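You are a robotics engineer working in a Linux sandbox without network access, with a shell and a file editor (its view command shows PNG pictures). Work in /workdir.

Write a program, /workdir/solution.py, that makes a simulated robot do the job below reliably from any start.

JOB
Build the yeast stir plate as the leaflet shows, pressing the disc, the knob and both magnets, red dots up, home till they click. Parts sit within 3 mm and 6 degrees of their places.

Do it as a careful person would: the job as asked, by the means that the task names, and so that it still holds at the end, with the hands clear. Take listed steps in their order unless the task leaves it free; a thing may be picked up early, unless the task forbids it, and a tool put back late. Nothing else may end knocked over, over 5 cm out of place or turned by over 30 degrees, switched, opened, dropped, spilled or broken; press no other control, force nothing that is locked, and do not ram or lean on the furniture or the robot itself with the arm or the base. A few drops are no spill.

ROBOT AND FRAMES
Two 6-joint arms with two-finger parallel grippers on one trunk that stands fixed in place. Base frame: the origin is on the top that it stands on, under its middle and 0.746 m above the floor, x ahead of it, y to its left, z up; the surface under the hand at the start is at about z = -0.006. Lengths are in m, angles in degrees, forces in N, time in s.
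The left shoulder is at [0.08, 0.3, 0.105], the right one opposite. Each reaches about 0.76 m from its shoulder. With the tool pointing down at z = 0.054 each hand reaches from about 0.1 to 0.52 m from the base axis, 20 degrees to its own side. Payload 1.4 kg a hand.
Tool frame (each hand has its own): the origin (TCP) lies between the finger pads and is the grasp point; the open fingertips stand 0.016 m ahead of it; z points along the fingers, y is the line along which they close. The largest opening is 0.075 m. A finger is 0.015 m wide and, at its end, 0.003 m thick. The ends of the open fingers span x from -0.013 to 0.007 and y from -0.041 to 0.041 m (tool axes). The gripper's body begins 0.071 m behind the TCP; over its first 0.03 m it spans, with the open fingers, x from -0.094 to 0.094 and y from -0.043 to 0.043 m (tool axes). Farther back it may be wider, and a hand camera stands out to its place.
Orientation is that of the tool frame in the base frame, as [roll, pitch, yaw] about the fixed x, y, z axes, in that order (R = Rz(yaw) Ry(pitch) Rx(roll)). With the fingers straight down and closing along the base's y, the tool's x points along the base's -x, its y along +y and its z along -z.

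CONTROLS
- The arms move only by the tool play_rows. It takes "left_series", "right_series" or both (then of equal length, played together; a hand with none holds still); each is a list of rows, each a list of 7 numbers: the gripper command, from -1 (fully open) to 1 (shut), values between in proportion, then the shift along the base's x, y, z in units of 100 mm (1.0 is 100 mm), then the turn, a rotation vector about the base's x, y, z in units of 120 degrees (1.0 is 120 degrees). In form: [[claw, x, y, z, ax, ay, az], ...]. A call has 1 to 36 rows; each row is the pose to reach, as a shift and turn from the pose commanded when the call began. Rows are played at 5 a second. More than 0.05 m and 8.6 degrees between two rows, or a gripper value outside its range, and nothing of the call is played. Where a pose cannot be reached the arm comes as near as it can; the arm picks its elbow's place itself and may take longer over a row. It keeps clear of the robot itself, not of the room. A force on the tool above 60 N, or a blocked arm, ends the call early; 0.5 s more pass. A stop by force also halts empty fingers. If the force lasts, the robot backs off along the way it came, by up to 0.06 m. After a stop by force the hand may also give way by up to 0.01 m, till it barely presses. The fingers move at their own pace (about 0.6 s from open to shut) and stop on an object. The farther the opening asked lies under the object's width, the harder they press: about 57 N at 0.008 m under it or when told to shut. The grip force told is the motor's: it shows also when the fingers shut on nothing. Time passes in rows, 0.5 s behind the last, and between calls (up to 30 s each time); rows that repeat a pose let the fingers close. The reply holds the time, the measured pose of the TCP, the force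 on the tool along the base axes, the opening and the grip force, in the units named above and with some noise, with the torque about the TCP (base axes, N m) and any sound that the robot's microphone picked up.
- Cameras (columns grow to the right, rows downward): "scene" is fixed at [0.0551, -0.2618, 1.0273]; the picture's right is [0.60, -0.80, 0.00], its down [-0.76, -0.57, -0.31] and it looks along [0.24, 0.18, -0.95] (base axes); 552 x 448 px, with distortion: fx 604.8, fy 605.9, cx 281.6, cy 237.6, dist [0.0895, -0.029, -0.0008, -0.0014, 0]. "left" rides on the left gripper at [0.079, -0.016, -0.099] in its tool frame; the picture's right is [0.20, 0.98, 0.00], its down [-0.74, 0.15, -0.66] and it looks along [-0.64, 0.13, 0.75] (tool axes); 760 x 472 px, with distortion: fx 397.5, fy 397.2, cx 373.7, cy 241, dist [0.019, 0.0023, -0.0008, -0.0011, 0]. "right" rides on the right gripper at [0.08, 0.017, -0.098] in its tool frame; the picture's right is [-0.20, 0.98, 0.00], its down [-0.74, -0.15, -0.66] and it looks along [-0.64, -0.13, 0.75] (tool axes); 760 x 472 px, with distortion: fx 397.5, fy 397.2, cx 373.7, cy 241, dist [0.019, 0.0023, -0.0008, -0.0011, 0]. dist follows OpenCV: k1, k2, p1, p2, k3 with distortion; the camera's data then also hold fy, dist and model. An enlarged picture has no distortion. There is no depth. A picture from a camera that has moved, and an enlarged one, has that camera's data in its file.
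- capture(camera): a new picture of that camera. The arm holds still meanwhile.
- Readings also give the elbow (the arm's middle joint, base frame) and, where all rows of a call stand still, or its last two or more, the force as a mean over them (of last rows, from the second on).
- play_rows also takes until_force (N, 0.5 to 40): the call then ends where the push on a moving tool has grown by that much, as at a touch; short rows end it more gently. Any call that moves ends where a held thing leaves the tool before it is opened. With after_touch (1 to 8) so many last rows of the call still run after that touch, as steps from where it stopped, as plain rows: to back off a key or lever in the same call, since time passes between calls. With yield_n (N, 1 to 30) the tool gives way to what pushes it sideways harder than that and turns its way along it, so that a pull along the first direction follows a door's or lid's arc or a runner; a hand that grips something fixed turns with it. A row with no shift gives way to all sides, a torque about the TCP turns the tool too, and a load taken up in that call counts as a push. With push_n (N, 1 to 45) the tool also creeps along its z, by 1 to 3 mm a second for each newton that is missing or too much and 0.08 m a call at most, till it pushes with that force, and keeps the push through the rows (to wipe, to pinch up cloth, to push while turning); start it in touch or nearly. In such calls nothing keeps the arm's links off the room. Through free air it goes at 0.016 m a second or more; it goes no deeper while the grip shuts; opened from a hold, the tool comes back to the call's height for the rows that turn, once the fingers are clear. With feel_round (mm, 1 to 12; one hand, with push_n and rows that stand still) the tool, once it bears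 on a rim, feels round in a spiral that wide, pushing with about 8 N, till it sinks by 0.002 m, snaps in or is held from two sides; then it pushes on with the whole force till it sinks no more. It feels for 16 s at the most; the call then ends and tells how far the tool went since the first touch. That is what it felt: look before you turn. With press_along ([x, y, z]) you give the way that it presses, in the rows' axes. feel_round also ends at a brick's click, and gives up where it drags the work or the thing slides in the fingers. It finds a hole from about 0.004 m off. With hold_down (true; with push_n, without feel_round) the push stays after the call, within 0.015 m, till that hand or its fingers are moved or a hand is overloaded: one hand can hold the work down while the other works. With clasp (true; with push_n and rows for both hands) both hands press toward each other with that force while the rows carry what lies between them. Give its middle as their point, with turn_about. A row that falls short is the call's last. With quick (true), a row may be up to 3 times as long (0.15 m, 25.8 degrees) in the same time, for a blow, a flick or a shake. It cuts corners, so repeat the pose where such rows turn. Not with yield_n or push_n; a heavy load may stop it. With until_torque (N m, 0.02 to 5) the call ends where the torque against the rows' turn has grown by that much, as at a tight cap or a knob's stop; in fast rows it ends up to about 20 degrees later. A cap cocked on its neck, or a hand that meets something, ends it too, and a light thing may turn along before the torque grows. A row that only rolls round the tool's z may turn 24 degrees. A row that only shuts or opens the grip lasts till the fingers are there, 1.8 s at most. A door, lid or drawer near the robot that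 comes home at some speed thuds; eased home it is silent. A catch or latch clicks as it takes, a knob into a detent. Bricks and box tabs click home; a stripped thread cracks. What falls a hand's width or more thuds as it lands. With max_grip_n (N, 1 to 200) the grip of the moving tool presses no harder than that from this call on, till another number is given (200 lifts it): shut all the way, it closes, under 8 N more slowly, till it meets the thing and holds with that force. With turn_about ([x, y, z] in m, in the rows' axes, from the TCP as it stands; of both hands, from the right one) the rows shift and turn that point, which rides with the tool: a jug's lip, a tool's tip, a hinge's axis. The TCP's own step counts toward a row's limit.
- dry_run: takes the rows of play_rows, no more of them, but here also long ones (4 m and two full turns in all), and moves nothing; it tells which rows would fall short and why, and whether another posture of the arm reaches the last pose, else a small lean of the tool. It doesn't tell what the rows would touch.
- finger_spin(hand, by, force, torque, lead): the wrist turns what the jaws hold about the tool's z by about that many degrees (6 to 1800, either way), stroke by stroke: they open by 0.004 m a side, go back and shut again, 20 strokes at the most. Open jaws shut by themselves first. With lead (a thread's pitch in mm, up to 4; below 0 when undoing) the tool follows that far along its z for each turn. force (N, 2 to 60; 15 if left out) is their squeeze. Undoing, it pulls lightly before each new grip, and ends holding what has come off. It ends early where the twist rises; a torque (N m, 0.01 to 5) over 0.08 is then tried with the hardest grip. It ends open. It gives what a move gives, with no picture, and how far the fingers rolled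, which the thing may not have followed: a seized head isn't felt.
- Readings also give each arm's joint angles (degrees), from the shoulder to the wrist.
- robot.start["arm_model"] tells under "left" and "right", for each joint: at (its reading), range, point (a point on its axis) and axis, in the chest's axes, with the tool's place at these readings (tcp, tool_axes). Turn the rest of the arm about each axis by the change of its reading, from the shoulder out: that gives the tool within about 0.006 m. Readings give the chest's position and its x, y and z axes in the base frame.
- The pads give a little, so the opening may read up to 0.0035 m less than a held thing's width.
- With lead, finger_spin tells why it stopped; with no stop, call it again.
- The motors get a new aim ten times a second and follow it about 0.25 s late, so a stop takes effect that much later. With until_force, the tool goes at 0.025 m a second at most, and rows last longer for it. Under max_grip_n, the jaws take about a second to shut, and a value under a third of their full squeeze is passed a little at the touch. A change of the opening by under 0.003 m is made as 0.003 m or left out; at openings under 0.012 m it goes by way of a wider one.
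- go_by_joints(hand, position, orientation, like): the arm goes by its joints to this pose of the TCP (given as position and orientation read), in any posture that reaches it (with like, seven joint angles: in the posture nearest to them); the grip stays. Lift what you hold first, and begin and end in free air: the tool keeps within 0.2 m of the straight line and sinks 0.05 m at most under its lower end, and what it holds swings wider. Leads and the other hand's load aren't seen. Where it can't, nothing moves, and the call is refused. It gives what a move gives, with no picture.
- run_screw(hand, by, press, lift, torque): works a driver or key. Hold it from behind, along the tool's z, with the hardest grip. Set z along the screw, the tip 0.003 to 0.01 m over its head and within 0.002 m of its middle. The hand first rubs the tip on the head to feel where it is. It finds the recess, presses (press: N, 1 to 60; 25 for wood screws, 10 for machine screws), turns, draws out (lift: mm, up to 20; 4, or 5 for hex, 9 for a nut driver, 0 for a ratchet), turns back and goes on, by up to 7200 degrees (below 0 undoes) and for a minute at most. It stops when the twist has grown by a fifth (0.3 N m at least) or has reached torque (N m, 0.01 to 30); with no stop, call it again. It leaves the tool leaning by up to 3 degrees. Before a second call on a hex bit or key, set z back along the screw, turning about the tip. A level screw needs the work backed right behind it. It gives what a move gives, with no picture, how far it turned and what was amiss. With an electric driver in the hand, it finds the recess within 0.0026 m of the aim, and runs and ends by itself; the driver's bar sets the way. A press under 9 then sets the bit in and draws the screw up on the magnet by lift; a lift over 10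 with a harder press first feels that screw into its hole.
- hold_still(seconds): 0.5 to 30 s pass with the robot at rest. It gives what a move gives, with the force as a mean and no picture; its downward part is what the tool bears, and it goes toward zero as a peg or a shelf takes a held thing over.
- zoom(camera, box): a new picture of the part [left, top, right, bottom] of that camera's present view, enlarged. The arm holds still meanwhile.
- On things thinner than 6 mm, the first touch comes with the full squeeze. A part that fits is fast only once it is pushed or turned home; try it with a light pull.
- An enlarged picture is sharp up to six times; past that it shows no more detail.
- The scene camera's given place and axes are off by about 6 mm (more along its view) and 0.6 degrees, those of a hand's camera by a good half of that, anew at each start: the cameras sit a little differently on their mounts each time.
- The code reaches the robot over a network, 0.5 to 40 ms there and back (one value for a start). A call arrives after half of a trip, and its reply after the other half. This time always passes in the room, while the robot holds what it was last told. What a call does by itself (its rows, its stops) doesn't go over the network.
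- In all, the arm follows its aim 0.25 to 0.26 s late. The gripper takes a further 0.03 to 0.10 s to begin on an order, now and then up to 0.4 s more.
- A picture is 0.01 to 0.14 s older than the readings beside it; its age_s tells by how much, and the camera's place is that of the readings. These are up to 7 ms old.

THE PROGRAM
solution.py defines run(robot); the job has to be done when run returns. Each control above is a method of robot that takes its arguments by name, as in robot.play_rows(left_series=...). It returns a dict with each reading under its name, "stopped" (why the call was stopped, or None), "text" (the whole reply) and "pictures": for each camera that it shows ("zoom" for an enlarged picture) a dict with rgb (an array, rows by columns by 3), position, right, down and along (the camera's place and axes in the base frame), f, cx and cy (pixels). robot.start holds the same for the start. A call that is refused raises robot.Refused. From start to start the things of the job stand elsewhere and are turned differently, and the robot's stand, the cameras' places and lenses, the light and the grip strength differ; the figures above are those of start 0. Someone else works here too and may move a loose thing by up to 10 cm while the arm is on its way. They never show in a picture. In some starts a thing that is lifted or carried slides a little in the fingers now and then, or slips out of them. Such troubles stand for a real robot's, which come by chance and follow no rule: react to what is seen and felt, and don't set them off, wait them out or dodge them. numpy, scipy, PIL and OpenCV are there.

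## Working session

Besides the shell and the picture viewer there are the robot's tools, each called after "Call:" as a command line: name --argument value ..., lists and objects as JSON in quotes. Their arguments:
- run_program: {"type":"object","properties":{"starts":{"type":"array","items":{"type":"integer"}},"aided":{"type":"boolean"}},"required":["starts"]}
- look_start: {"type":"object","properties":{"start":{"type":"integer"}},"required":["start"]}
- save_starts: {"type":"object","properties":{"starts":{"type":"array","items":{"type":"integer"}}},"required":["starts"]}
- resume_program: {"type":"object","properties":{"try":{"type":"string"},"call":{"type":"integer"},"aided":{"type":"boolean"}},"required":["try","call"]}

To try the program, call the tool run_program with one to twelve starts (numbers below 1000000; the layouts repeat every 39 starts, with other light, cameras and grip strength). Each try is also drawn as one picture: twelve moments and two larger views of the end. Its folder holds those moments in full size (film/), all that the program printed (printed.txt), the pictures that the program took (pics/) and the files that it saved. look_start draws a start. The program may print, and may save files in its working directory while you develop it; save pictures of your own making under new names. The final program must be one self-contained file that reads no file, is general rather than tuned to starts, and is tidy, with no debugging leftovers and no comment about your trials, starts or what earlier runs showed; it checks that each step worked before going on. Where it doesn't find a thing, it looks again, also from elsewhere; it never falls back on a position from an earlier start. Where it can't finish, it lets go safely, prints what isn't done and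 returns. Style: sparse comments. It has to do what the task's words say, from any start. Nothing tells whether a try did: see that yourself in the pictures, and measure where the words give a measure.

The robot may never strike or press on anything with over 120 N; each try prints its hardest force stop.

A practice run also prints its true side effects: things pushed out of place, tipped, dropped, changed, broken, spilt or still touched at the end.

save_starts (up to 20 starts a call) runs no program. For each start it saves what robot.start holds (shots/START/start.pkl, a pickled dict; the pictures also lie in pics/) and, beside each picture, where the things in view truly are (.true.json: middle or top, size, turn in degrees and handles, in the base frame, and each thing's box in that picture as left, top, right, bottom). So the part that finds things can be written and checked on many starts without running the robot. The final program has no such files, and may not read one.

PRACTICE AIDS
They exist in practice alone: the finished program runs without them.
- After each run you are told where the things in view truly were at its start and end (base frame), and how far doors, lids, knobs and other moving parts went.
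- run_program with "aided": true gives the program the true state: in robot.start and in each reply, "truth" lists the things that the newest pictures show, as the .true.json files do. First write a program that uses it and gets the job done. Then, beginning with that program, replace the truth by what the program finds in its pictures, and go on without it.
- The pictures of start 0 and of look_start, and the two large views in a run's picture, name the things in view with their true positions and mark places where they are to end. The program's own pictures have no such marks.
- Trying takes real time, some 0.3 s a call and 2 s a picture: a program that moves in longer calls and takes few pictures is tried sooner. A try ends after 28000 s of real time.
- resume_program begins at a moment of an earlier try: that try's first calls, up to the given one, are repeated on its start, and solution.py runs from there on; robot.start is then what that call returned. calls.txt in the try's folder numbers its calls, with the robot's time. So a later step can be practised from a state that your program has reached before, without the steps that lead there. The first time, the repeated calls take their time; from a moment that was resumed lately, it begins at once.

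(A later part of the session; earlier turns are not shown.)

Call:
run_program --starts '[2000,2001,2002,2003,2004,2005,2006,2007,2008,2009,2010,2011]' --aided false

```text
start 2000: the program ran to its end; ended at 579 s after 529 calls; force stops 0; side effects: none; picture: runs/067_start2000/film.png
truly, at the start (base frame, m): stir plate case middle [0.267, -0.107, 0.02], turned 99.0 degrees; speed board middle [0.376, 0.058, 0.019], turned -60.0 degrees; fan middle [0.263, 0.184, 0.007], turned -1.0 degrees; stir plate top middle [0.395, -0.315, 0.005], turned 67.0 degrees; magnet disc middle [0.461, -0.112, 0.001], turned 49.0 degrees; magnet middle [0.287, 0.003, 0.0], turned 9.0 degrees; magnet middle [0.444, 0.095, 0.0], turned 14.0 degrees; speed knob middle [0.321, -0.469, 0.004], turned 108.0 degrees; slotted block middle [0.376, 0.058, 0.003], turned -60.0 degrees; leaflet middle [0.644, -0.121, 0.133], turned -88.0 degrees; dried wort tub middle [0.622, 0.62, 0.069], turned -84.0 degrees
truly, at the end (base frame, m): stir plate case middle [0.267, -0.107, 0.02], turned 99.0 degrees; speed board middle [0.194, -0.117, 0.019], turned -82.0 degrees; fan middle [0.243, -0.111, 0.017], turned -171.0 degrees; stir plate top middle [0.242, -0.111, 0.05], turned 99.0 degrees; magnet middle [0.245, -0.125, 0.037], turned 28.0 degrees; magnet middle [0.241, -0.096, 0.037], turned -97.0 degrees; speed knob middle [0.335, -0.096, 0.035], turned -140.0 degrees; slotted block middle [0.376, 0.058, 0.003], turned -60.0 degrees
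The stir plate is built.

start 2001: the program ran to its end; ended at 660 s after 609 calls; force stops 0; side effects: none; picture: runs/067_start2001/film.png
truly, at the start (base frame, m): stir plate case middle [0.303, -0.135, 0.018], turned -73.0 degrees; speed board middle [0.421, -0.021, 0.017], turned -69.0 degrees; fan middle [0.141, 0.203, 0.005], turned 15.0 degrees; stir plate top middle [0.411, -0.307, 0.003], turned -23.0 degrees; magnet disc middle [0.396, 0.168, -0.001], turned -161.0 degrees; magnet middle [0.33, 0.141, -0.001], turned -104.0 degrees; magnet middle [0.386, 0.067, -0.001], turned 88.0 degrees; speed knob middle [0.313, -0.499, 0.003], turned 92.0 degrees; slotted block middle [0.421, -0.021, 0.001], turned -69.0 degrees; leaflet middle [0.622, 0.034, 0.131], turned -82.0 degrees; dried wort tub middle [0.578, 0.643, 0.067], turned -79.0 degrees
truly, at the end (base frame, m): stir plate case middle [0.303, -0.136, 0.018], turned -73.0 degrees; speed board middle [0.374, -0.114, 0.017], turned 107.0 degrees; stir plate top middle [0.328, -0.128, 0.048], turned -163.0 degrees; magnet middle [0.333, -0.143, 0.036], turned -13.0 degrees; speed knob middle [0.238, -0.156, 0.034], turned 12.0 degrees; dried wort tub middle [0.578, 0.643, 0.067], turned -79.0 degrees
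The stir plate is built.

start 2002: the program ran to its end; ended at 762 s after 733 calls; force stops 0; side effects: none; picture: runs/067_start2002/film.png
truly, at the start (base frame, m): stir plate case middle [0.421, -0.159, 0.021], turned 108.0 degrees; speed board middle [0.33, -0.011, 0.02], turned -3.0 degrees; fan middle [0.132, -0.063, 0.008], turned 18.0 degrees; stir plate top middle [0.705, -0.027, 0.006], turned 137.0 degrees; magnet disc middle [0.248, -0.193, 0.003], turned 142.0 degrees; magnet middle [0.238, 0.127, 0.002], turned 70.0 degrees; magnet middle [0.42, 0.049, 0.002], turned 117.0 degrees; speed knob middle [0.521, -0.036, 0.006], turned 100.0 degrees; leaflet middle [0.59, 0.277, 0.134], turned -7.0 degrees; slotted block middle [0.33, -0.011, 0.004], turned -3.0 degrees
truly, at the end (base frame, m): stir plate case middle [0.421, -0.158, 0.021], turned 108.0 degrees; speed board middle [0.357, -0.179, 0.02], turned 108.0 degrees; fan middle [0.398, -0.165, 0.017], turned 18.0 degrees; stir plate top middle [0.399, -0.166, 0.048], turned -163.0 degrees; magnet disc middle [0.398, -0.165, 0.029], turned 107.0 degrees; magnet middle [0.394, -0.152, 0.036], turned 167.0 degrees; speed knob middle [0.482, -0.139, 0.035], turned 133.0 degrees; slotted block middle [0.33, -0.011, 0.004], turned -3.0 degrees; leaflet middle [0.589, 0.278, 0.134], turned -7.0 degrees
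The stir plate is built.

start 2003: the program ran to its end; ended at 607 s after 532 calls; force stops 0; side effects: none; picture: runs/067_start2003/film.png
truly, at the start (base frame, m): stir plate case middle [0.169, -0.1, 0.019], turned -74.0 degrees; speed board middle [0.366, -0.083, 0.018], turned -117.0 degrees; fan middle [0.157, 0.057, 0.006], turned -149.0 degrees; stir plate top middle [0.242, -0.333, 0.004], turned -12.0 degrees; magnet disc middle [0.369, 0.082, 0.0], turned -70.0 degrees; magnet middle [0.457, -0.042, 0.0], turned 95.0 degrees; magnet middle [0.277, 0.135, 0.0], turned -15.0 degrees; speed knob middle [0.251, -0.462, 0.004], turned -173.0 degrees; leaflet middle [0.577, -0.25, 0.131], turned -110.0 degrees; slotted block middle [0.366, -0.083, 0.002], turned -117.0 degrees
truly, at the end (base frame, m): stir plate case middle [0.169, -0.1, 0.019], turned -74.0 degrees; speed board middle [0.237, -0.081, 0.018], turned -74.0 degrees; fan middle [0.193, -0.093, 0.016], turned -164.0 degrees; stir plate top middle [0.193, -0.093, 0.047], turned -164.0 degrees; magnet disc middle [0.193, -0.093, 0.028], turned -74.0 degrees; magnet middle [0.197, -0.106, 0.035], turned 44.0 degrees; speed knob middle [0.106, -0.117, 0.033], turned -7.0 degrees; slotted block middle [0.365, -0.083, 0.002], turned -117.0 degrees; leaflet middle [0.577, -0.25, 0.131], turned -110.0 degrees
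The stir plate is built.

start 2004: the program ran to its end; ended at 627 s after 581 calls; force stops 0; side effects: none; picture: runs/067_start2004/film.png
truly, at the start (base frame, m): stir plate case middle [0.16, -0.021, 0.023], turned 153.0 degrees; speed board middle [0.353, 0.043, 0.021], turned -109.0 degrees; fan middle [0.417, -0.071, 0.009], turned 165.0 degrees; stir plate top middle [0.252, -0.263, 0.007], turned 127.0 degrees; magnet disc middle [0.251, 0.187, 0.003], turned -17.0 degrees; magnet middle [0.215, 0.121, 0.003], turned 120.0 degrees; magnet middle [0.342, -0.048, 0.003], turned -82.0 degrees; speed knob middle [0.461, -0.328, 0.007], turned 72.0 degrees; slotted block middle [0.353, 0.043, 0.005], turned -109.0 degrees; leaflet middle [0.585, -0.083, 0.123], turned -90.0 degrees
truly, at the end (base frame, m): stir plate case middle [0.16, -0.023, 0.023], turned 153.0 degrees; speed board middle [0.128, -0.088, 0.021], turned -27.0 degrees; fan middle [0.149, -0.046, 0.019], turned 153.0 degrees; stir plate top middle [0.149, -0.045, 0.052], turned -27.0 degrees; magnet middle [0.163, -0.052, 0.04], turned 153.0 degrees; speed knob middle [0.191, 0.038, 0.038], turned -157.0 degrees; slotted block middle [0.352, 0.043, 0.005], turned -109.0 degrees
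The stir plate is built.

start 2005: the program ran to its end; ended at 573 s after 535 calls; force stops 0; side effects: none; picture: runs/067_start2005/film.png
truly, at the start (base frame, m): stir plate case middle [0.255, -0.137, 0.017], turned -57.0 degrees; speed board middle [0.465, -0.059, 0.016], turned -81.0 degrees; fan middle [0.389, 0.1, 0.004], turned 172.0 degrees; stir plate top middle [0.262, -0.349, 0.002], turned 42.0 degrees; magnet disc middle [0.261, 0.096, -0.002], turned 138.0 degrees; magnet middle [0.418, -0.074, -0.002], turned -8.0 degrees; magnet middle [0.372, 0.017, -0.002], turned 3.0 degrees; speed knob middle [0.514, -0.401, 0.001], turned 111.0 degrees; slotted block middle [0.465, -0.059, 0.0], turned -81.0 degrees; leaflet middle [0.64, -0.047, 0.116], turned -83.0 degrees; dried wort tub middle [0.687, 0.532, 0.068], turned -88.0 degrees
truly, at the end (base frame, m): stir plate case middle [0.254, -0.137, 0.017], turned -57.0 degrees; speed board middle [0.318, -0.097, 0.016], turned 123.0 degrees; stir plate top middle [0.276, -0.123, 0.047], turned -57.0 degrees; magnet middle [0.269, -0.11, 0.035], turned -148.0 degrees; magnet middle [0.285, -0.136, 0.035], turned -160.0 degrees; speed knob middle [0.196, -0.175, 0.033], turned 101.0 degrees
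The stir plate is built.

start 2006: the program ran to its end; ended at 641 s after 611 calls; force stops 0; side effects: none; picture: runs/067_start2006/film.png
truly, at the start (base frame, m): stir plate case middle [0.33, -0.138, 0.023], turned 126.0 degrees; speed board middle [0.402, 0.06, 0.021], turned -73.0 degrees; fan middle [0.124, -0.006, 0.008], turned -9.0 degrees; stir plate top middle [0.355, -0.346, 0.007], turned -178.0 degrees; magnet disc middle [0.359, 0.155, 0.002], turned 6.0 degrees; magnet middle [0.09, 0.165, 0.002], turned -56.0 degrees; magnet middle [0.349, 0.231, 0.002], turned -110.0 degrees; speed knob middle [0.534, -0.289, 0.006], turned 105.0 degrees; slotted block middle [0.402, 0.06, 0.004], turned -73.0 degrees; leaflet middle [0.598, -0.013, 0.126], turned -79.0 degrees; dried wort tub middle [0.594, 0.618, 0.076], turned -82.0 degrees
truly, at the end (base frame, m): stir plate case middle [0.33, -0.138, 0.023], turned 126.0 degrees; speed board middle [0.268, -0.184, 0.022], turned -55.0 degrees; stir plate top middle [0.308, -0.153, 0.054], turned -54.0 degrees; magnet disc middle [0.309, -0.154, 0.032], turned -54.0 degrees; magnet middle [0.3, -0.141, 0.041], turned -100.0 degrees; speed knob middle [0.388, -0.096, 0.039], turned -92.0 degrees; slotted block middle [0.401, 0.06, 0.004], turned -73.0 degrees
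The stir plate is built.

start 2007: the program ran to its end; ended at 766 s after 716 calls; force stops 0; side effects: none; picture: runs/067_start2007/film.png
truly, at the start (base frame, m): stir plate case middle [0.489, 0.08, 0.02], turned 10.0 degrees; speed board middle [0.342, 0.041, 0.019], turned -16.0 degrees; fan middle [0.31, -0.095, 0.006], turned -117.0 degrees; stir plate top middle [0.68, -0.094, 0.004], turned 77.0 degrees; magnet disc middle [0.225, 0.118, 0.0], turned -31.0 degrees; magnet middle [0.471, -0.059, 0.0], turned 7.0 degrees; magnet middle [0.215, -0.12, 0.0], turned 106.0 degrees; speed knob middle [0.727, 0.043, 0.003], turned -145.0 degrees; slotted block middle [0.342, 0.041, 0.002], turned -16.0 degrees; leaflet middle [0.576, 0.346, 0.117], turned 1.0 degrees
truly, at the end (base frame, m): stir plate case middle [0.403, 0.137, 0.02], turned 70.0 degrees; speed board middle [0.332, 0.164, 0.019], turned -111.0 degrees; fan middle [0.378, 0.146, 0.016], turned -110.0 degrees; stir plate top middle [0.379, 0.147, 0.05], turned 160.0 degrees; magnet middle [0.383, 0.16, 0.037], turned -111.0 degrees; magnet middle [0.372, 0.132, 0.037], turned -4.0 degrees; speed knob middle [0.469, 0.113, 0.035], turned -70.0 degrees; slotted block middle [0.342, 0.041, 0.002], turned -16.0 degrees; leaflet middle [0.576, 0.346, 0.117], turned 1.0 degrees
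The stir plate is built.

start 2008: the program ran to its end; ended at 538 s after 522 calls; force stops 0; side effects: none; picture: runs/067_start2008/film.png
truly, at the start (base frame, m): stir plate case middle [0.285, -0.205, 0.019], turned -74.0 degrees; speed board middle [0.285, -0.035, 0.018], turned -39.0 degrees; fan middle [0.181, -0.066, 0.006], turned -175.0 degrees; stir plate top middle [0.378, -0.397, 0.005], turned -178.0 degrees; magnet disc middle [0.131, 0.106, 0.001], turned 84.0 degrees; magnet middle [0.391, 0.009, 0.001], turned 156.0 degrees; magnet middle [0.291, 0.22, 0.001], turned 10.0 degrees; speed knob middle [0.464, -0.272, 0.004], turned -94.0 degrees; leaflet middle [0.586, -0.087, 0.127], turned -70.0 degrees; slotted block middle [0.285, -0.035, 0.003], turned -39.0 degrees; dried wort tub middle [0.552, 0.667, 0.071], turned -80.0 degrees
truly, at the end (base frame, m): stir plate case middle [0.285, -0.205, 0.019], turned -74.0 degrees; speed board middle [0.351, -0.187, 0.018], turned 107.0 degrees; fan middle [0.308, -0.198, 0.016], turned 106.0 degrees; stir plate top middle [0.307, -0.198, 0.047], turned 106.0 degrees; magnet disc middle [0.308, -0.198, 0.028], turned 107.0 degrees; magnet middle [0.304, -0.184, 0.035], turned -146.0 degrees; speed knob middle [0.223, -0.223, 0.033], turned 113.0 degrees; slotted block middle [0.285, -0.035, 0.003], turned -39.0 degrees
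The stir plate is built.

start 2009: the program ran to its end; ended at 501 s after 475 calls; force stops 0; side effects: none; picture: runs/067_start2009/film.png
truly, at the start (base frame, m): stir plate case middle [0.235, -0.156, 0.022], turned -82.0 degrees; speed board middle [0.285, 0.028, 0.021], turned -52.0 degrees; fan middle [0.132, 0.113, 0.009], turned -145.0 degrees; stir plate top middle [0.358, -0.415, 0.008], turned -153.0 degrees; magnet disc middle [0.289, 0.125, 0.004], turned -92.0 degrees; magnet middle [0.237, 0.115, 0.004], turned 81.0 degrees; speed knob middle [0.442, -0.146, 0.007], turned -130.0 degrees; leaflet middle [0.612, -0.073, 0.136], turned -84.0 degrees; slotted block middle [0.285, 0.028, 0.006], turned -52.0 degrees; dried wort tub middle [0.573, 0.573, 0.072], turned -80.0 degrees
truly, at the end (base frame, m): stir plate case middle [0.206, -0.119, 0.022], turned -103.0 degrees; speed board middle [0.273, -0.136, 0.021], turned 77.0 degrees; fan middle [0.23, -0.125, 0.019], turned 167.0 degrees; stir plate top middle [0.229, -0.124, 0.05], turned -102.0 degrees; magnet disc middle [0.23, -0.125, 0.031], turned -103.0 degrees; magnet middle [0.233, -0.111, 0.038], turned 78.0 degrees; speed knob middle [0.143, -0.104, 0.037], turned 136.0 degrees; slotted block middle [0.283, 0.027, 0.006], turned -53.0 degrees
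The stir plate is built.

start 2010: the program ran to its end; ended at 653 s after 580 calls; force stops 0; side effects: none; picture: runs/067_start2010/film.png
truly, at the start (base frame, m): stir plate case middle [0.309, -0.168, 0.022], turned -49.0 degrees; speed board middle [0.301, 0.062, 0.021], turned -36.0 degrees; fan middle [0.113, -0.01, 0.008], turned 108.0 degrees; stir plate top middle [0.464, -0.34, 0.007], turned 83.0 degrees; magnet disc middle [0.192, 0.122, 0.003], turned 110.0 degrees; magnet middle [0.328, 0.149, 0.003], turned -167.0 degrees; magnet middle [0.397, -0.03, 0.003], turned 178.0 degrees; speed knob middle [0.657, -0.357, 0.006], turned 143.0 degrees; slotted block middle [0.301, 0.062, 0.005], turned -36.0 degrees; leaflet middle [0.61, -0.054, 0.137], turned -66.0 degrees
truly, at the end (base frame, m): stir plate case middle [0.309, -0.168, 0.022], turned -49.0 degrees; speed board middle [0.364, -0.122, 0.021], turned 131.0 degrees; fan middle [0.328, -0.153, 0.018], turned 131.0 degrees; stir plate top middle [0.328, -0.152, 0.05], turned 131.0 degrees; speed knob middle [0.259, -0.211, 0.036], turned 28.0 degrees; slotted block middle [0.3, 0.062, 0.005], turned -37.0 degrees
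The stir plate is built.

start 2011: the program ran to its end; ended at 604 s after 575 calls; force stops 0; side effects: none; picture: runs/067_start2011/film.png
truly, at the start (base frame, m): stir plate case middle [0.321, -0.171, 0.021], turned -52.0 degrees; speed board middle [0.194, -0.013, 0.02], turned -52.0 degrees; fan middle [0.29, 0.176, 0.006], turned -154.0 degrees; stir plate top middle [0.425, -0.405, 0.005], turned -178.0 degrees; magnet disc middle [0.298, 0.024, 0.0], turned 106.0 degrees; magnet middle [0.16, -0.183, 0.0], turned -85.0 degrees; magnet middle [0.191, -0.098, 0.0], turned 15.0 degrees; leaflet middle [0.567, -0.008, 0.122], turned -37.0 degrees; slotted block middle [0.194, -0.013, 0.002], turned -52.0 degrees
truly, at the end (base frame, m): stir plate case middle [0.321, -0.171, 0.021], turned -52.0 degrees; speed board middle [0.381, -0.123, 0.02], turned -52.0 degrees; fan middle [0.343, -0.155, 0.017], turned -142.0 degrees; stir plate top middle [0.342, -0.154, 0.052], turned -141.0 degrees; magnet disc middle [0.343, -0.155, 0.03], turned 129.0 degrees; speed knob middle [0.266, -0.216, 0.037], turned 130.0 degrees; slotted block middle [0.195, -0.013, 0.002], turned -52.0 degrees
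The stir plate is built.
```

View /workdir/runs/067_start2007/film.png

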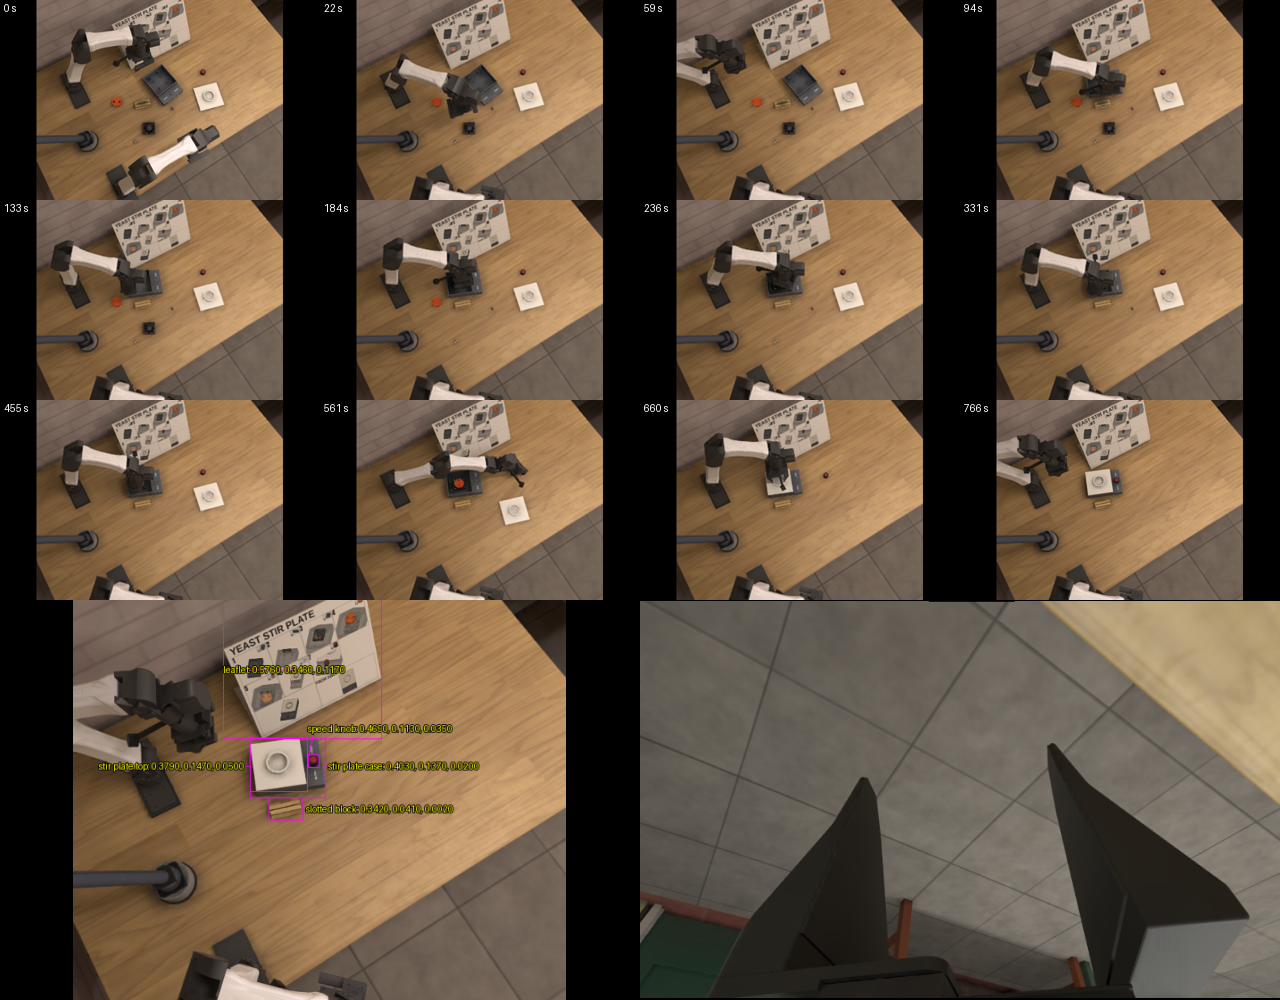

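```bash
cd /workdir && cp solution.py tmp/final_067.py; ls runs/067_start2000; head -20 runs/067_start2000/calls.txt; cat tmp/slips.py; cat runs/067_start2000/printed.txt
```

```text
calls.txt
film
film.png
pics
printed.txt
solution.py
1 3.5 s play_rows
2 5.3 s play_rows
3 5.3 s capture
4 9.0 s play_rows
5 11.2 s play_rows
6 11.2 s zoom
7 11.2 s zoom
8 11.3 s zoom
9 11.3 s zoom
10 11.3 s zoom
11 11.4 s zoom
12 11.4 s zoom
13 11.4 s zoom
14 11.5 s zoom
15 11.8 s capture
16 15.4 s capture
17 20.1 s play_rows
18 20.1 s capture
19 23.6 s play_rows
20 23.6 s capture
import glob,re
n=0
for f in sorted(glob.glob('runs/*/out.txt')):
    cur=None;t0=0; L=open(f).read().split('\n'); k=0
    if sum('heard: snap' in l for l in L)>=3: n+=1
    for l in L:
        m=re.match(r'(\d+)\|(\d+) +(FIT|CARRY) (\w+) (\w+)',l)
        if m: cur=m.group(3,4,5)
        m=re.match(r'(\d+)\|(\d+) +width',l)
        if m: t0=int(m.group(2)); k+=1
        if 'left the tool' in l or 'has slipped' in l:
            print(f[5:-8],cur,l.split()[0],'since grasp',int(l.split()[0].split('|')[1])-t0 if '|' in l.split()[0] else '', 'grasp#',k, 'slipped' if 'has slipped' in l else '')
print(n)
The stir plate is built.
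```

Call:
run_program --starts '[2012,2013,2014,2015,2016,2017,2018,2019,2020,2021,2022,2023]' --aided false

```text
start 2012: the program ran to its end; ended at 659 s after 644 calls; force stops 0; side effects: none; picture: runs/068_start2012/film.png
truly, at the start (base frame, m): stir plate case middle [0.33, -0.169, 0.025], turned -96.0 degrees; speed board middle [0.396, 0.017, 0.024], turned -82.0 degrees; fan middle [0.462, 0.218, 0.011], turned 37.0 degrees; stir plate top middle [0.377, -0.525, 0.009], turned 96.0 degrees; magnet disc middle [0.318, 0.062, 0.005], turned -113.0 degrees; magnet middle [0.376, 0.198, 0.005], turned 115.0 degrees; magnet middle [0.394, 0.119, 0.005], turned -20.0 degrees; speed knob middle [0.245, -0.308, 0.009], turned -15.0 degrees; leaflet middle [0.584, -0.216, 0.127], turned -116.0 degrees; slotted block middle [0.396, 0.017, 0.007], turned -82.0 degrees; dried wort tub middle [0.817, 0.418, 0.07], turned -104.0 degrees
truly, at the end (base frame, m): stir plate case middle [0.33, -0.169, 0.025], turned -96.0 degrees; speed board middle [0.403, -0.178, 0.024], turned -96.0 degrees; fan middle [0.355, -0.173, 0.022], turned -7.0 degrees; stir plate top middle [0.355, -0.172, 0.055], turned 174.0 degrees; magnet disc middle [0.355, -0.173, 0.034], turned 84.0 degrees; magnet middle [0.357, -0.158, 0.042], turned -153.0 degrees; magnet middle [0.354, -0.187, 0.042], turned -155.0 degrees; speed knob middle [0.261, -0.162, 0.04], turned -120.0 degrees; leaflet middle [0.584, -0.216, 0.127], turned -116.0 degrees
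The stir plate is built.

start 2013: the program ran to its end; ended at 589 s after 555 calls; force stops 0; side effects: none; picture: runs/068_start2013/film.png
truly, at the start (base frame, m): stir plate case middle [0.168, -0.068, 0.018], turned 165.0 degrees; speed board middle [0.316, 0.123, 0.017], turned -109.0 degrees; fan middle [0.282, 0.288, 0.004], turned -43.0 degrees; stir plate top middle [0.305, -0.358, 0.002], turned -12.0 degrees; magnet disc middle [0.128, 0.104, -0.002], turned -42.0 degrees; magnet middle [0.446, 0.148, -0.002], turned -33.0 degrees; magnet middle [0.354, -0.163, -0.002], turned 105.0 degrees; speed knob middle [0.27, -0.166, 0.001], turned -76.0 degrees; slotted block middle [0.316, 0.123, 0.0], turned -109.0 degrees; leaflet middle [0.591, -0.059, 0.135], turned -103.0 degrees
truly, at the end (base frame, m): stir plate case middle [0.168, -0.068, 0.018], turned 165.0 degrees; stir plate top middle [0.161, -0.093, 0.048], turned 75.0 degrees; magnet middle [0.176, -0.097, 0.035], turned 158.0 degrees; speed knob middle [0.186, 0.0, 0.033], turned 45.0 degrees; slotted block middle [0.315, 0.123, 0.0], turned -109.0 degrees
The stir plate is built.

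start 2014: the program ran to its end; ended at 553 s after 545 calls; force stops 0; side effects: none; picture: runs/068_start2014/film.png
truly, at the start (base frame, m): stir plate case middle [0.383, -0.315, 0.023], turned -176.0 degrees; speed board middle [0.415, -0.052, 0.022], turned -52.0 degrees; fan middle [0.291, -0.171, 0.009], turned 133.0 degrees; stir plate top middle [0.532, -0.496, 0.007], turned -146.0 degrees; magnet disc middle [0.263, 0.092, 0.003], turned -132.0 degrees; magnet middle [0.407, -0.144, 0.003], turned -117.0 degrees; magnet middle [0.39, 0.024, 0.003], turned -83.0 degrees; speed knob middle [0.581, -0.332, 0.007], turned 115.0 degrees; slotted block middle [0.415, -0.052, 0.005], turned -52.0 degrees; leaflet middle [0.612, 0.017, 0.125], turned -47.0 degrees
truly, at the end (base frame, m): stir plate case middle [0.383, -0.315, 0.023], turned -176.0 degrees; speed board middle [0.388, -0.391, 0.022], turned -176.0 degrees; fan middle [0.384, -0.341, 0.02], turned -86.0 degrees; stir plate top middle [0.385, -0.341, 0.054], turned -176.0 degrees; magnet middle [0.399, -0.34, 0.041], turned -73.0 degrees; magnet middle [0.369, -0.343, 0.041], turned -7.0 degrees; speed knob middle [0.378, -0.245, 0.039], turned -2.0 degrees; slotted block middle [0.415, -0.052, 0.005], turned -52.0 degrees
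The stir plate is built.

start 2015: the program ran to its end; ended at 493 s after 455 calls; force stops 0; side effects: none; picture: runs/068_start2015/film.png
truly, at the start (base frame, m): stir plate case middle [0.199, -0.053, 0.014], turned -74.0 degrees; speed board middle [0.287, 0.134, 0.013], turned -101.0 degrees; fan middle [0.084, 0.144, 0.001], turned -144.0 degrees; stir plate top middle [0.283, -0.249, 0.0], turned -179.0 degrees; magnet disc middle [0.28, 0.283, -0.004], turned -24.0 degrees; magnet middle [0.436, 0.06, -0.004], turned -139.0 degrees; magnet middle [0.35, 0.05, -0.004], turned 178.0 degrees; speed knob middle [0.314, -0.35, -0.001], turned -107.0 degrees; slotted block middle [0.287, 0.134, -0.002], turned -101.0 degrees; leaflet middle [0.609, -0.187, 0.124], turned -95.0 degrees; dried wort tub middle [0.759, 0.546, 0.064], turned -99.0 degrees
truly, at the end (base frame, m): stir plate case middle [0.199, -0.053, 0.014], turned -74.0 degrees; speed board middle [0.264, -0.034, 0.013], turned 105.0 degrees; stir plate top middle [0.221, -0.046, 0.041], turned -164.0 degrees; magnet disc middle [0.222, -0.046, 0.022], turned -75.0 degrees; magnet middle [0.225, -0.059, 0.03], turned -92.0 degrees; magnet middle [0.218, -0.033, 0.03], turned -77.0 degrees; speed knob middle [0.138, -0.07, 0.028], turned 179.0 degrees; slotted block middle [0.286, 0.135, -0.002], turned -101.0 degrees
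The stir plate is built.

start 2016: the program ran to its end; ended at 672 s after 622 calls; force stops 0; side effects: none; picture: runs/068_start2016/film.png
truly, at the start (base frame, m): stir plate case middle [0.292, -0.292, 0.021], turned -35.0 degrees; speed board middle [0.317, -0.054, 0.02], turned -19.0 degrees; fan middle [0.13, -0.157, 0.008], turned 8.0 degrees; stir plate top middle [0.53, -0.281, 0.007], turned 47.0 degrees; magnet disc middle [0.134, 0.009, 0.003], turned 177.0 degrees; magnet middle [0.042, -0.098, 0.003], turned 4.0 degrees; magnet middle [0.142, -0.065, 0.003], turned 73.0 degrees; speed knob middle [0.775, -0.006, 0.006], turned -52.0 degrees; leaflet middle [0.448, 0.149, 0.14], turned 3.0 degrees; slotted block middle [0.317, -0.054, 0.005], turned -19.0 degrees
truly, at the end (base frame, m): stir plate case middle [0.257, -0.377, 0.021], turned -38.0 degrees; stir plate top middle [0.272, -0.358, 0.049], turned 142.0 degrees; speed knob middle [0.217, -0.428, 0.036], turned -104.0 degrees; leaflet middle [0.448, 0.149, 0.14], turned 3.0 degrees; slotted block middle [0.317, -0.055, 0.005], turned -19.0 degrees; dried wort tub middle [-0.138, 0.429, 0.076], turned -17.0 degrees
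The stir plate is built.

start 2017: the program ran to its end; ended at 691 s after 648 calls; force stops 0; side effects: none; picture: runs/068_start2017/film.png
truly, at the start (base frame, m): stir plate case middle [0.283, -0.111, 0.02], turned -87.0 degrees; speed board middle [0.369, 0.078, 0.018], turned -109.0 degrees; fan middle [0.178, 0.026, 0.005], turned -96.0 degrees; stir plate top middle [0.235, -0.3, 0.003], turned 50.0 degrees; magnet disc middle [0.486, 0.201, -0.001], turned 28.0 degrees; magnet middle [0.11, -0.113, -0.001], turned -103.0 degrees; speed knob middle [0.323, -0.428, 0.003], turned -23.0 degrees; leaflet middle [0.583, -0.14, 0.13], turned -77.0 degrees; slotted block middle [0.369, 0.078, 0.001], turned -109.0 degrees; dried wort tub middle [0.667, 0.58, 0.065], turned -91.0 degrees
truly, at the end (base frame, m): stir plate case middle [0.283, -0.111, 0.02], turned -87.0 degrees; speed board middle [0.361, -0.106, 0.018], turned -87.0 degrees; fan middle [0.309, -0.109, 0.016], turned -177.0 degrees; stir plate top middle [0.309, -0.109, 0.051], turned 93.0 degrees; magnet disc middle [0.309, -0.109, 0.03], turned 93.0 degrees; magnet middle [0.308, -0.094, 0.038], turned 95.0 degrees; magnet middle [0.31, -0.125, 0.038], turned -12.0 degrees; speed knob middle [0.21, -0.115, 0.036], turned -98.0 degrees; slotted block middle [0.369, 0.078, 0.001], turned -109.0 degrees
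The stir plate is built.

start 2018: the program ran to its end; ended at 610 s after 576 calls; force stops 0; side effects: none; picture: runs/068_start2018/film.png
truly, at the start (base frame, m): stir plate case middle [0.177, -0.109, 0.017], turned 76.0 degrees; speed board middle [0.344, 0.044, 0.016], turned -76.0 degrees; fan middle [0.216, 0.087, 0.003], turned 168.0 degrees; stir plate top middle [0.351, -0.411, 0.002], turned -49.0 degrees; magnet disc middle [0.315, 0.198, -0.002], turned -84.0 degrees; magnet middle [0.233, 0.009, -0.003], turned -50.0 degrees; magnet middle [0.394, 0.258, -0.003], turned -153.0 degrees; speed knob middle [0.394, -0.211, 0.001], turned -133.0 degrees; slotted block middle [0.344, 0.044, 0.0], turned -76.0 degrees; leaflet middle [0.551, -0.029, 0.118], turned -80.0 degrees
truly, at the end (base frame, m): stir plate case middle [0.177, -0.109, 0.017], turned 76.0 degrees; speed board middle [0.106, -0.091, 0.016], turned -104.0 degrees; fan middle [0.152, -0.103, 0.013], turned 166.0 degrees; stir plate top middle [0.152, -0.103, 0.046], turned -14.0 degrees; magnet disc middle [0.152, -0.103, 0.026], turned -104.0 degrees; magnet middle [0.148, -0.117, 0.034], turned -155.0 degrees; magnet middle [0.155, -0.088, 0.034], turned 77.0 degrees; speed knob middle [0.242, -0.125, 0.032], turned -64.0 degrees; slotted block middle [0.344, 0.044, 0.0], turned -77.0 degrees
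The stir plate is built.

start 2019: the program ran to its end; ended at 635 s after 564 calls; force stops 0; side effects: none; picture: runs/068_start2019/film.png
truly, at the start (base frame, m): stir plate case middle [0.234, -0.146, 0.022], turned 173.0 degrees; speed board middle [0.33, 0.019, 0.021], turned -62.0 degrees; fan middle [0.4, 0.141, 0.008], turned -14.0 degrees; stir plate top middle [0.392, -0.43, 0.006], turned -4.0 degrees; magnet disc middle [0.231, 0.096, 0.002], turned 0.0 degrees; magnet middle [0.357, -0.249, 0.002], turned -96.0 degrees; magnet middle [0.255, 0.033, 0.002], turned 41.0 degrees; speed knob middle [0.206, -0.433, 0.006], turned -54.0 degrees; leaflet middle [0.599, -0.242, 0.137], turned -95.0 degrees; slotted block middle [0.33, 0.019, 0.004], turned -62.0 degrees
truly, at the end (base frame, m): stir plate case middle [0.232, -0.146, 0.022], turned 172.0 degrees; speed board middle [0.222, -0.218, 0.021], turned -8.0 degrees; fan middle [0.228, -0.17, 0.018], turned -98.0 degrees; stir plate top middle [0.229, -0.171, 0.051], turned 82.0 degrees; magnet disc middle [0.228, -0.17, 0.031], turned 171.0 degrees; magnet middle [0.243, -0.172, 0.039], turned 98.0 degrees; magnet middle [0.214, -0.168, 0.039], turned 171.0 degrees; speed knob middle [0.241, -0.078, 0.037], turned 105.0 degrees; leaflet middle [0.599, -0.242, 0.137], turned -95.0 degrees; slotted block middle [0.33, 0.019, 0.004], turned -62.0 degrees
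The stir plate is built.

start 2020: the program ran to its end; ended at 507 s after 448 calls; force stops 0; side effects: none; picture: runs/068_start2020/film.png
truly, at the start (base frame, m): stir plate case middle [0.211, -0.121, 0.026], turned -72.0 degrees; speed board middle [0.405, 0.01, 0.025], turned -58.0 degrees; fan middle [0.166, 0.029, 0.012], turned 140.0 degrees; stir plate top middle [0.389, -0.343, 0.011], turned -104.0 degrees; magnet disc middle [0.29, 0.202, 0.006], turned -84.0 degrees; magnet middle [0.288, -0.24, 0.006], turned -75.0 degrees; magnet middle [0.438, 0.134, 0.006], turned -85.0 degrees; speed knob middle [0.414, -0.484, 0.01], turned -106.0 degrees; leaflet middle [0.594, -0.134, 0.13], turned -85.0 degrees; slotted block middle [0.405, 0.01, 0.008], turned -58.0 degrees; dried wort tub middle [0.631, 0.586, 0.071], turned -87.0 degrees
truly, at the end (base frame, m): stir plate case middle [0.211, -0.121, 0.026], turned -72.0 degrees; stir plate top middle [0.236, -0.112, 0.057], turned 108.0 degrees; magnet middle [0.232, -0.098, 0.044], turned 57.0 degrees; speed knob middle [0.143, -0.143, 0.042], turned 179.0 degrees
The stir plate is built.

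start 2021: the program ran to its end; ended at 659 s after 604 calls; force stops 0; side effects: none; picture: runs/068_start2021/film.png
truly, at the start (base frame, m): stir plate case middle [0.311, -0.144, 0.022], turned -119.0 degrees; speed board middle [0.266, 0.066, 0.021], turned -107.0 degrees; fan middle [0.408, 0.2, 0.01], turned 56.0 degrees; stir plate top middle [0.249, -0.317, 0.008], turned 79.0 degrees; magnet disc middle [0.406, 0.015, 0.004], turned 66.0 degrees; magnet middle [0.327, 0.149, 0.004], turned 102.0 degrees; magnet middle [0.094, -0.086, 0.004], turned -146.0 degrees; speed knob middle [0.165, -0.421, 0.008], turned -3.0 degrees; leaflet middle [0.573, -0.224, 0.123], turned -104.0 degrees; slotted block middle [0.266, 0.066, 0.006], turned -107.0 degrees; dried wort tub middle [0.822, 0.413, 0.068], turned -107.0 degrees
truly, at the end (base frame, m): stir plate case middle [0.311, -0.144, 0.022], turned -119.0 degrees; speed board middle [0.371, -0.177, 0.021], turned -119.0 degrees; fan middle [0.332, -0.156, 0.019], turned -28.0 degrees; stir plate top middle [0.332, -0.155, 0.05], turned -119.0 degrees; magnet disc middle [0.332, -0.156, 0.031], turned 62.0 degrees; magnet middle [0.339, -0.144, 0.038], turned -37.0 degrees; speed knob middle [0.256, -0.113, 0.037], turned -119.0 degrees; slotted block middle [0.266, 0.066, 0.006], turned -107.0 degrees; leaflet middle [0.573, -0.224, 0.123], turned -104.0 degrees
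The stir plate is built.

start 2022: the program ran to its end; ended at 629 s after 589 calls; force stops 0; side effects: none; picture: runs/068_start2022/film.png
truly, at the start (base frame, m): stir plate case middle [0.171, -0.133, 0.022], turned -44.0 degrees; speed board middle [0.371, -0.014, 0.021], turned -119.0 degrees; fan middle [0.112, 0.052, 0.009], turned -3.0 degrees; stir plate top middle [0.181, -0.426, 0.008], turned 64.0 degrees; magnet disc middle [0.2, 0.233, 0.004], turned -101.0 degrees; magnet middle [0.318, 0.102, 0.004], turned -24.0 degrees; magnet middle [0.354, 0.063, 0.004], turned 157.0 degrees; speed knob middle [0.364, -0.366, 0.007], turned 87.0 degrees; leaflet middle [0.58, -0.14, 0.127], turned -98.0 degrees; slotted block middle [0.371, -0.014, 0.006], turned -119.0 degrees; dried wort tub middle [0.798, 0.426, 0.079], turned -106.0 degrees
truly, at the end (base frame, m): stir plate case middle [0.288, -0.196, 0.022], turned -44.0 degrees; speed board middle [0.337, -0.147, 0.021], turned 137.0 degrees; stir plate top middle [0.305, -0.179, 0.05], turned -44.0 degrees; speed knob middle [0.243, -0.243, 0.037], turned 41.0 degrees; slotted block middle [0.369, -0.013, 0.006], turned -119.0 degrees
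The stir plate is built.

start 2023: the program ran to its end; ended at 698 s after 613 calls; force stops 0; side effects: none; picture: runs/068_start2023/film.png
truly, at the start (base frame, m): stir plate case middle [0.213, -0.056, 0.02], turned -109.0 degrees; speed board middle [0.354, -0.067, 0.019], turned -113.0 degrees; fan middle [0.333, 0.116, 0.007], turned 36.0 degrees; stir plate top middle [0.208, -0.304, 0.005], turned -22.0 degrees; magnet disc middle [0.387, 0.251, 0.001], turned 130.0 degrees; magnet middle [0.374, 0.03, 0.001], turned -44.0 degrees; magnet middle [0.413, 0.002, 0.001], turned 103.0 degrees; speed knob middle [0.431, -0.279, 0.005], turned 60.0 degrees; slotted block middle [0.354, -0.067, 0.003], turned -113.0 degrees; leaflet middle [0.622, -0.04, 0.118], turned -90.0 degrees
truly, at the end (base frame, m): stir plate case middle [0.213, -0.056, 0.02], turned -109.0 degrees; speed board middle [0.28, -0.08, 0.019], turned -109.0 degrees; fan middle [0.236, -0.063, 0.017], turned -19.0 degrees; stir plate top middle [0.236, -0.064, 0.049], turned 160.0 degrees; magnet middle [0.24, -0.05, 0.037], turned -44.0 degrees; magnet middle [0.231, -0.077, 0.037], turned 69.0 degrees; speed knob middle [0.15, -0.034, 0.035], turned -125.0 degrees; slotted block middle [0.354, -0.067, 0.003], turned -113.0 degrees
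The stir plate is built.
```

Call:
run_program --starts '[2024,2025,2026]' --aided false

```text
start 2024: the program ran to its end; ended at 520 s after 492 calls; force stops 0; side effects: none; picture: runs/069_start2024/film.png
truly, at the start (base frame, m): stir plate case middle [0.219, 0.133, 0.024], turned 84.0 degrees; speed board middle [0.307, 0.274, 0.023], turned -94.0 degrees; fan middle [0.385, 0.296, 0.01], turned -7.0 degrees; stir plate top middle [0.186, -0.069, 0.008], turned -143.0 degrees; magnet disc middle [0.312, 0.436, 0.004], turned -144.0 degrees; magnet middle [0.254, 0.263, 0.004], turned -91.0 degrees; magnet middle [0.371, 0.207, 0.004], turned 136.0 degrees; speed knob middle [0.363, 0.1, 0.007], turned 150.0 degrees; slotted block middle [0.307, 0.274, 0.006], turned -94.0 degrees; leaflet middle [0.631, 0.011, 0.126], turned -87.0 degrees
truly, at the end (base frame, m): stir plate case middle [0.219, 0.133, 0.024], turned 84.0 degrees; speed board middle [0.143, 0.141, 0.023], turned -96.0 degrees; fan middle [0.192, 0.136, 0.021], turned -6.0 degrees; stir plate top middle [0.193, 0.136, 0.055], turned 173.0 degrees; magnet disc middle [0.192, 0.136, 0.034], turned -97.0 degrees; magnet middle [0.194, 0.151, 0.042], turned 85.0 degrees; magnet middle [0.191, 0.12, 0.042], turned -51.0 degrees; speed knob middle [0.29, 0.125, 0.04], turned -123.0 degrees; slotted block middle [0.307, 0.274, 0.006], turned -94.0 degrees
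The stir plate is built.

start 2025: the program ran to its end; ended at 508 s after 492 calls; force stops 0; side effects: none; picture: runs/069_start2025/film.png
truly, at the start (base frame, m): stir plate case middle [0.218, -0.112, 0.021], turned -52.0 degrees; speed board middle [0.377, -0.025, 0.02], turned -106.0 degrees; fan middle [0.283, 0.051, 0.008], turned -176.0 degrees; stir plate top middle [0.269, -0.416, 0.006], turned -150.0 degrees; magnet disc middle [0.134, 0.115, 0.002], turned 51.0 degrees; magnet middle [0.343, 0.077, 0.002], turned -22.0 degrees; magnet middle [0.341, 0.202, 0.002], turned -161.0 degrees; speed knob middle [0.35, -0.286, 0.006], turned -66.0 degrees; slotted block middle [0.377, -0.025, 0.004], turned -106.0 degrees; leaflet middle [0.598, -0.071, 0.131], turned -94.0 degrees; dried wort tub middle [0.633, 0.629, 0.068], turned -88.0 degrees
truly, at the end (base frame, m): stir plate case middle [0.218, -0.112, 0.021], turned -52.0 degrees; speed board middle [0.274, -0.068, 0.02], turned 127.0 degrees; fan middle [0.238, -0.098, 0.018], turned -143.0 degrees; stir plate top middle [0.238, -0.097, 0.049], turned 128.0 degrees; speed knob middle [0.166, -0.152, 0.036], turned -122.0 degrees; slotted block middle [0.377, -0.025, 0.004], turned -106.0 degrees
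The stir plate is built.

start 2026: the program ran to its end; ended at 639 s after 576 calls; force stops 0; side effects: none; picture: runs/069_start2026/film.png
truly, at the start (base frame, m): stir plate case middle [0.289, -0.062, 0.019], turned -83.0 degrees; speed board middle [0.427, 0.092, 0.018], turned -61.0 degrees; fan middle [0.114, -0.013, 0.007], turned -43.0 degrees; stir plate top middle [0.353, -0.242, 0.005], turned -84.0 degrees; magnet disc middle [0.216, 0.087, 0.001], turned 11.0 degrees; magnet middle [0.223, 0.24, 0.001], turned 26.0 degrees; magnet middle [0.314, 0.077, 0.001], turned 63.0 degrees; speed knob middle [0.516, -0.327, 0.005], turned 29.0 degrees; slotted block middle [0.427, 0.092, 0.003], turned -61.0 degrees; leaflet middle [0.644, -0.098, 0.135], turned -83.0 degrees; dried wort tub middle [0.575, 0.702, 0.072], turned -81.0 degrees
truly, at the end (base frame, m): stir plate case middle [0.29, -0.062, 0.019], turned -83.0 degrees; speed board middle [0.356, -0.053, 0.018], turned -83.0 degrees; stir plate top middle [0.313, -0.059, 0.046], turned -83.0 degrees; magnet middle [0.312, -0.045, 0.035], turned -143.0 degrees; speed knob middle [0.229, -0.07, 0.033], turned 82.0 degrees; slotted block middle [0.427, 0.092, 0.003], turned -61.0 degrees
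The stir plate is built.
```

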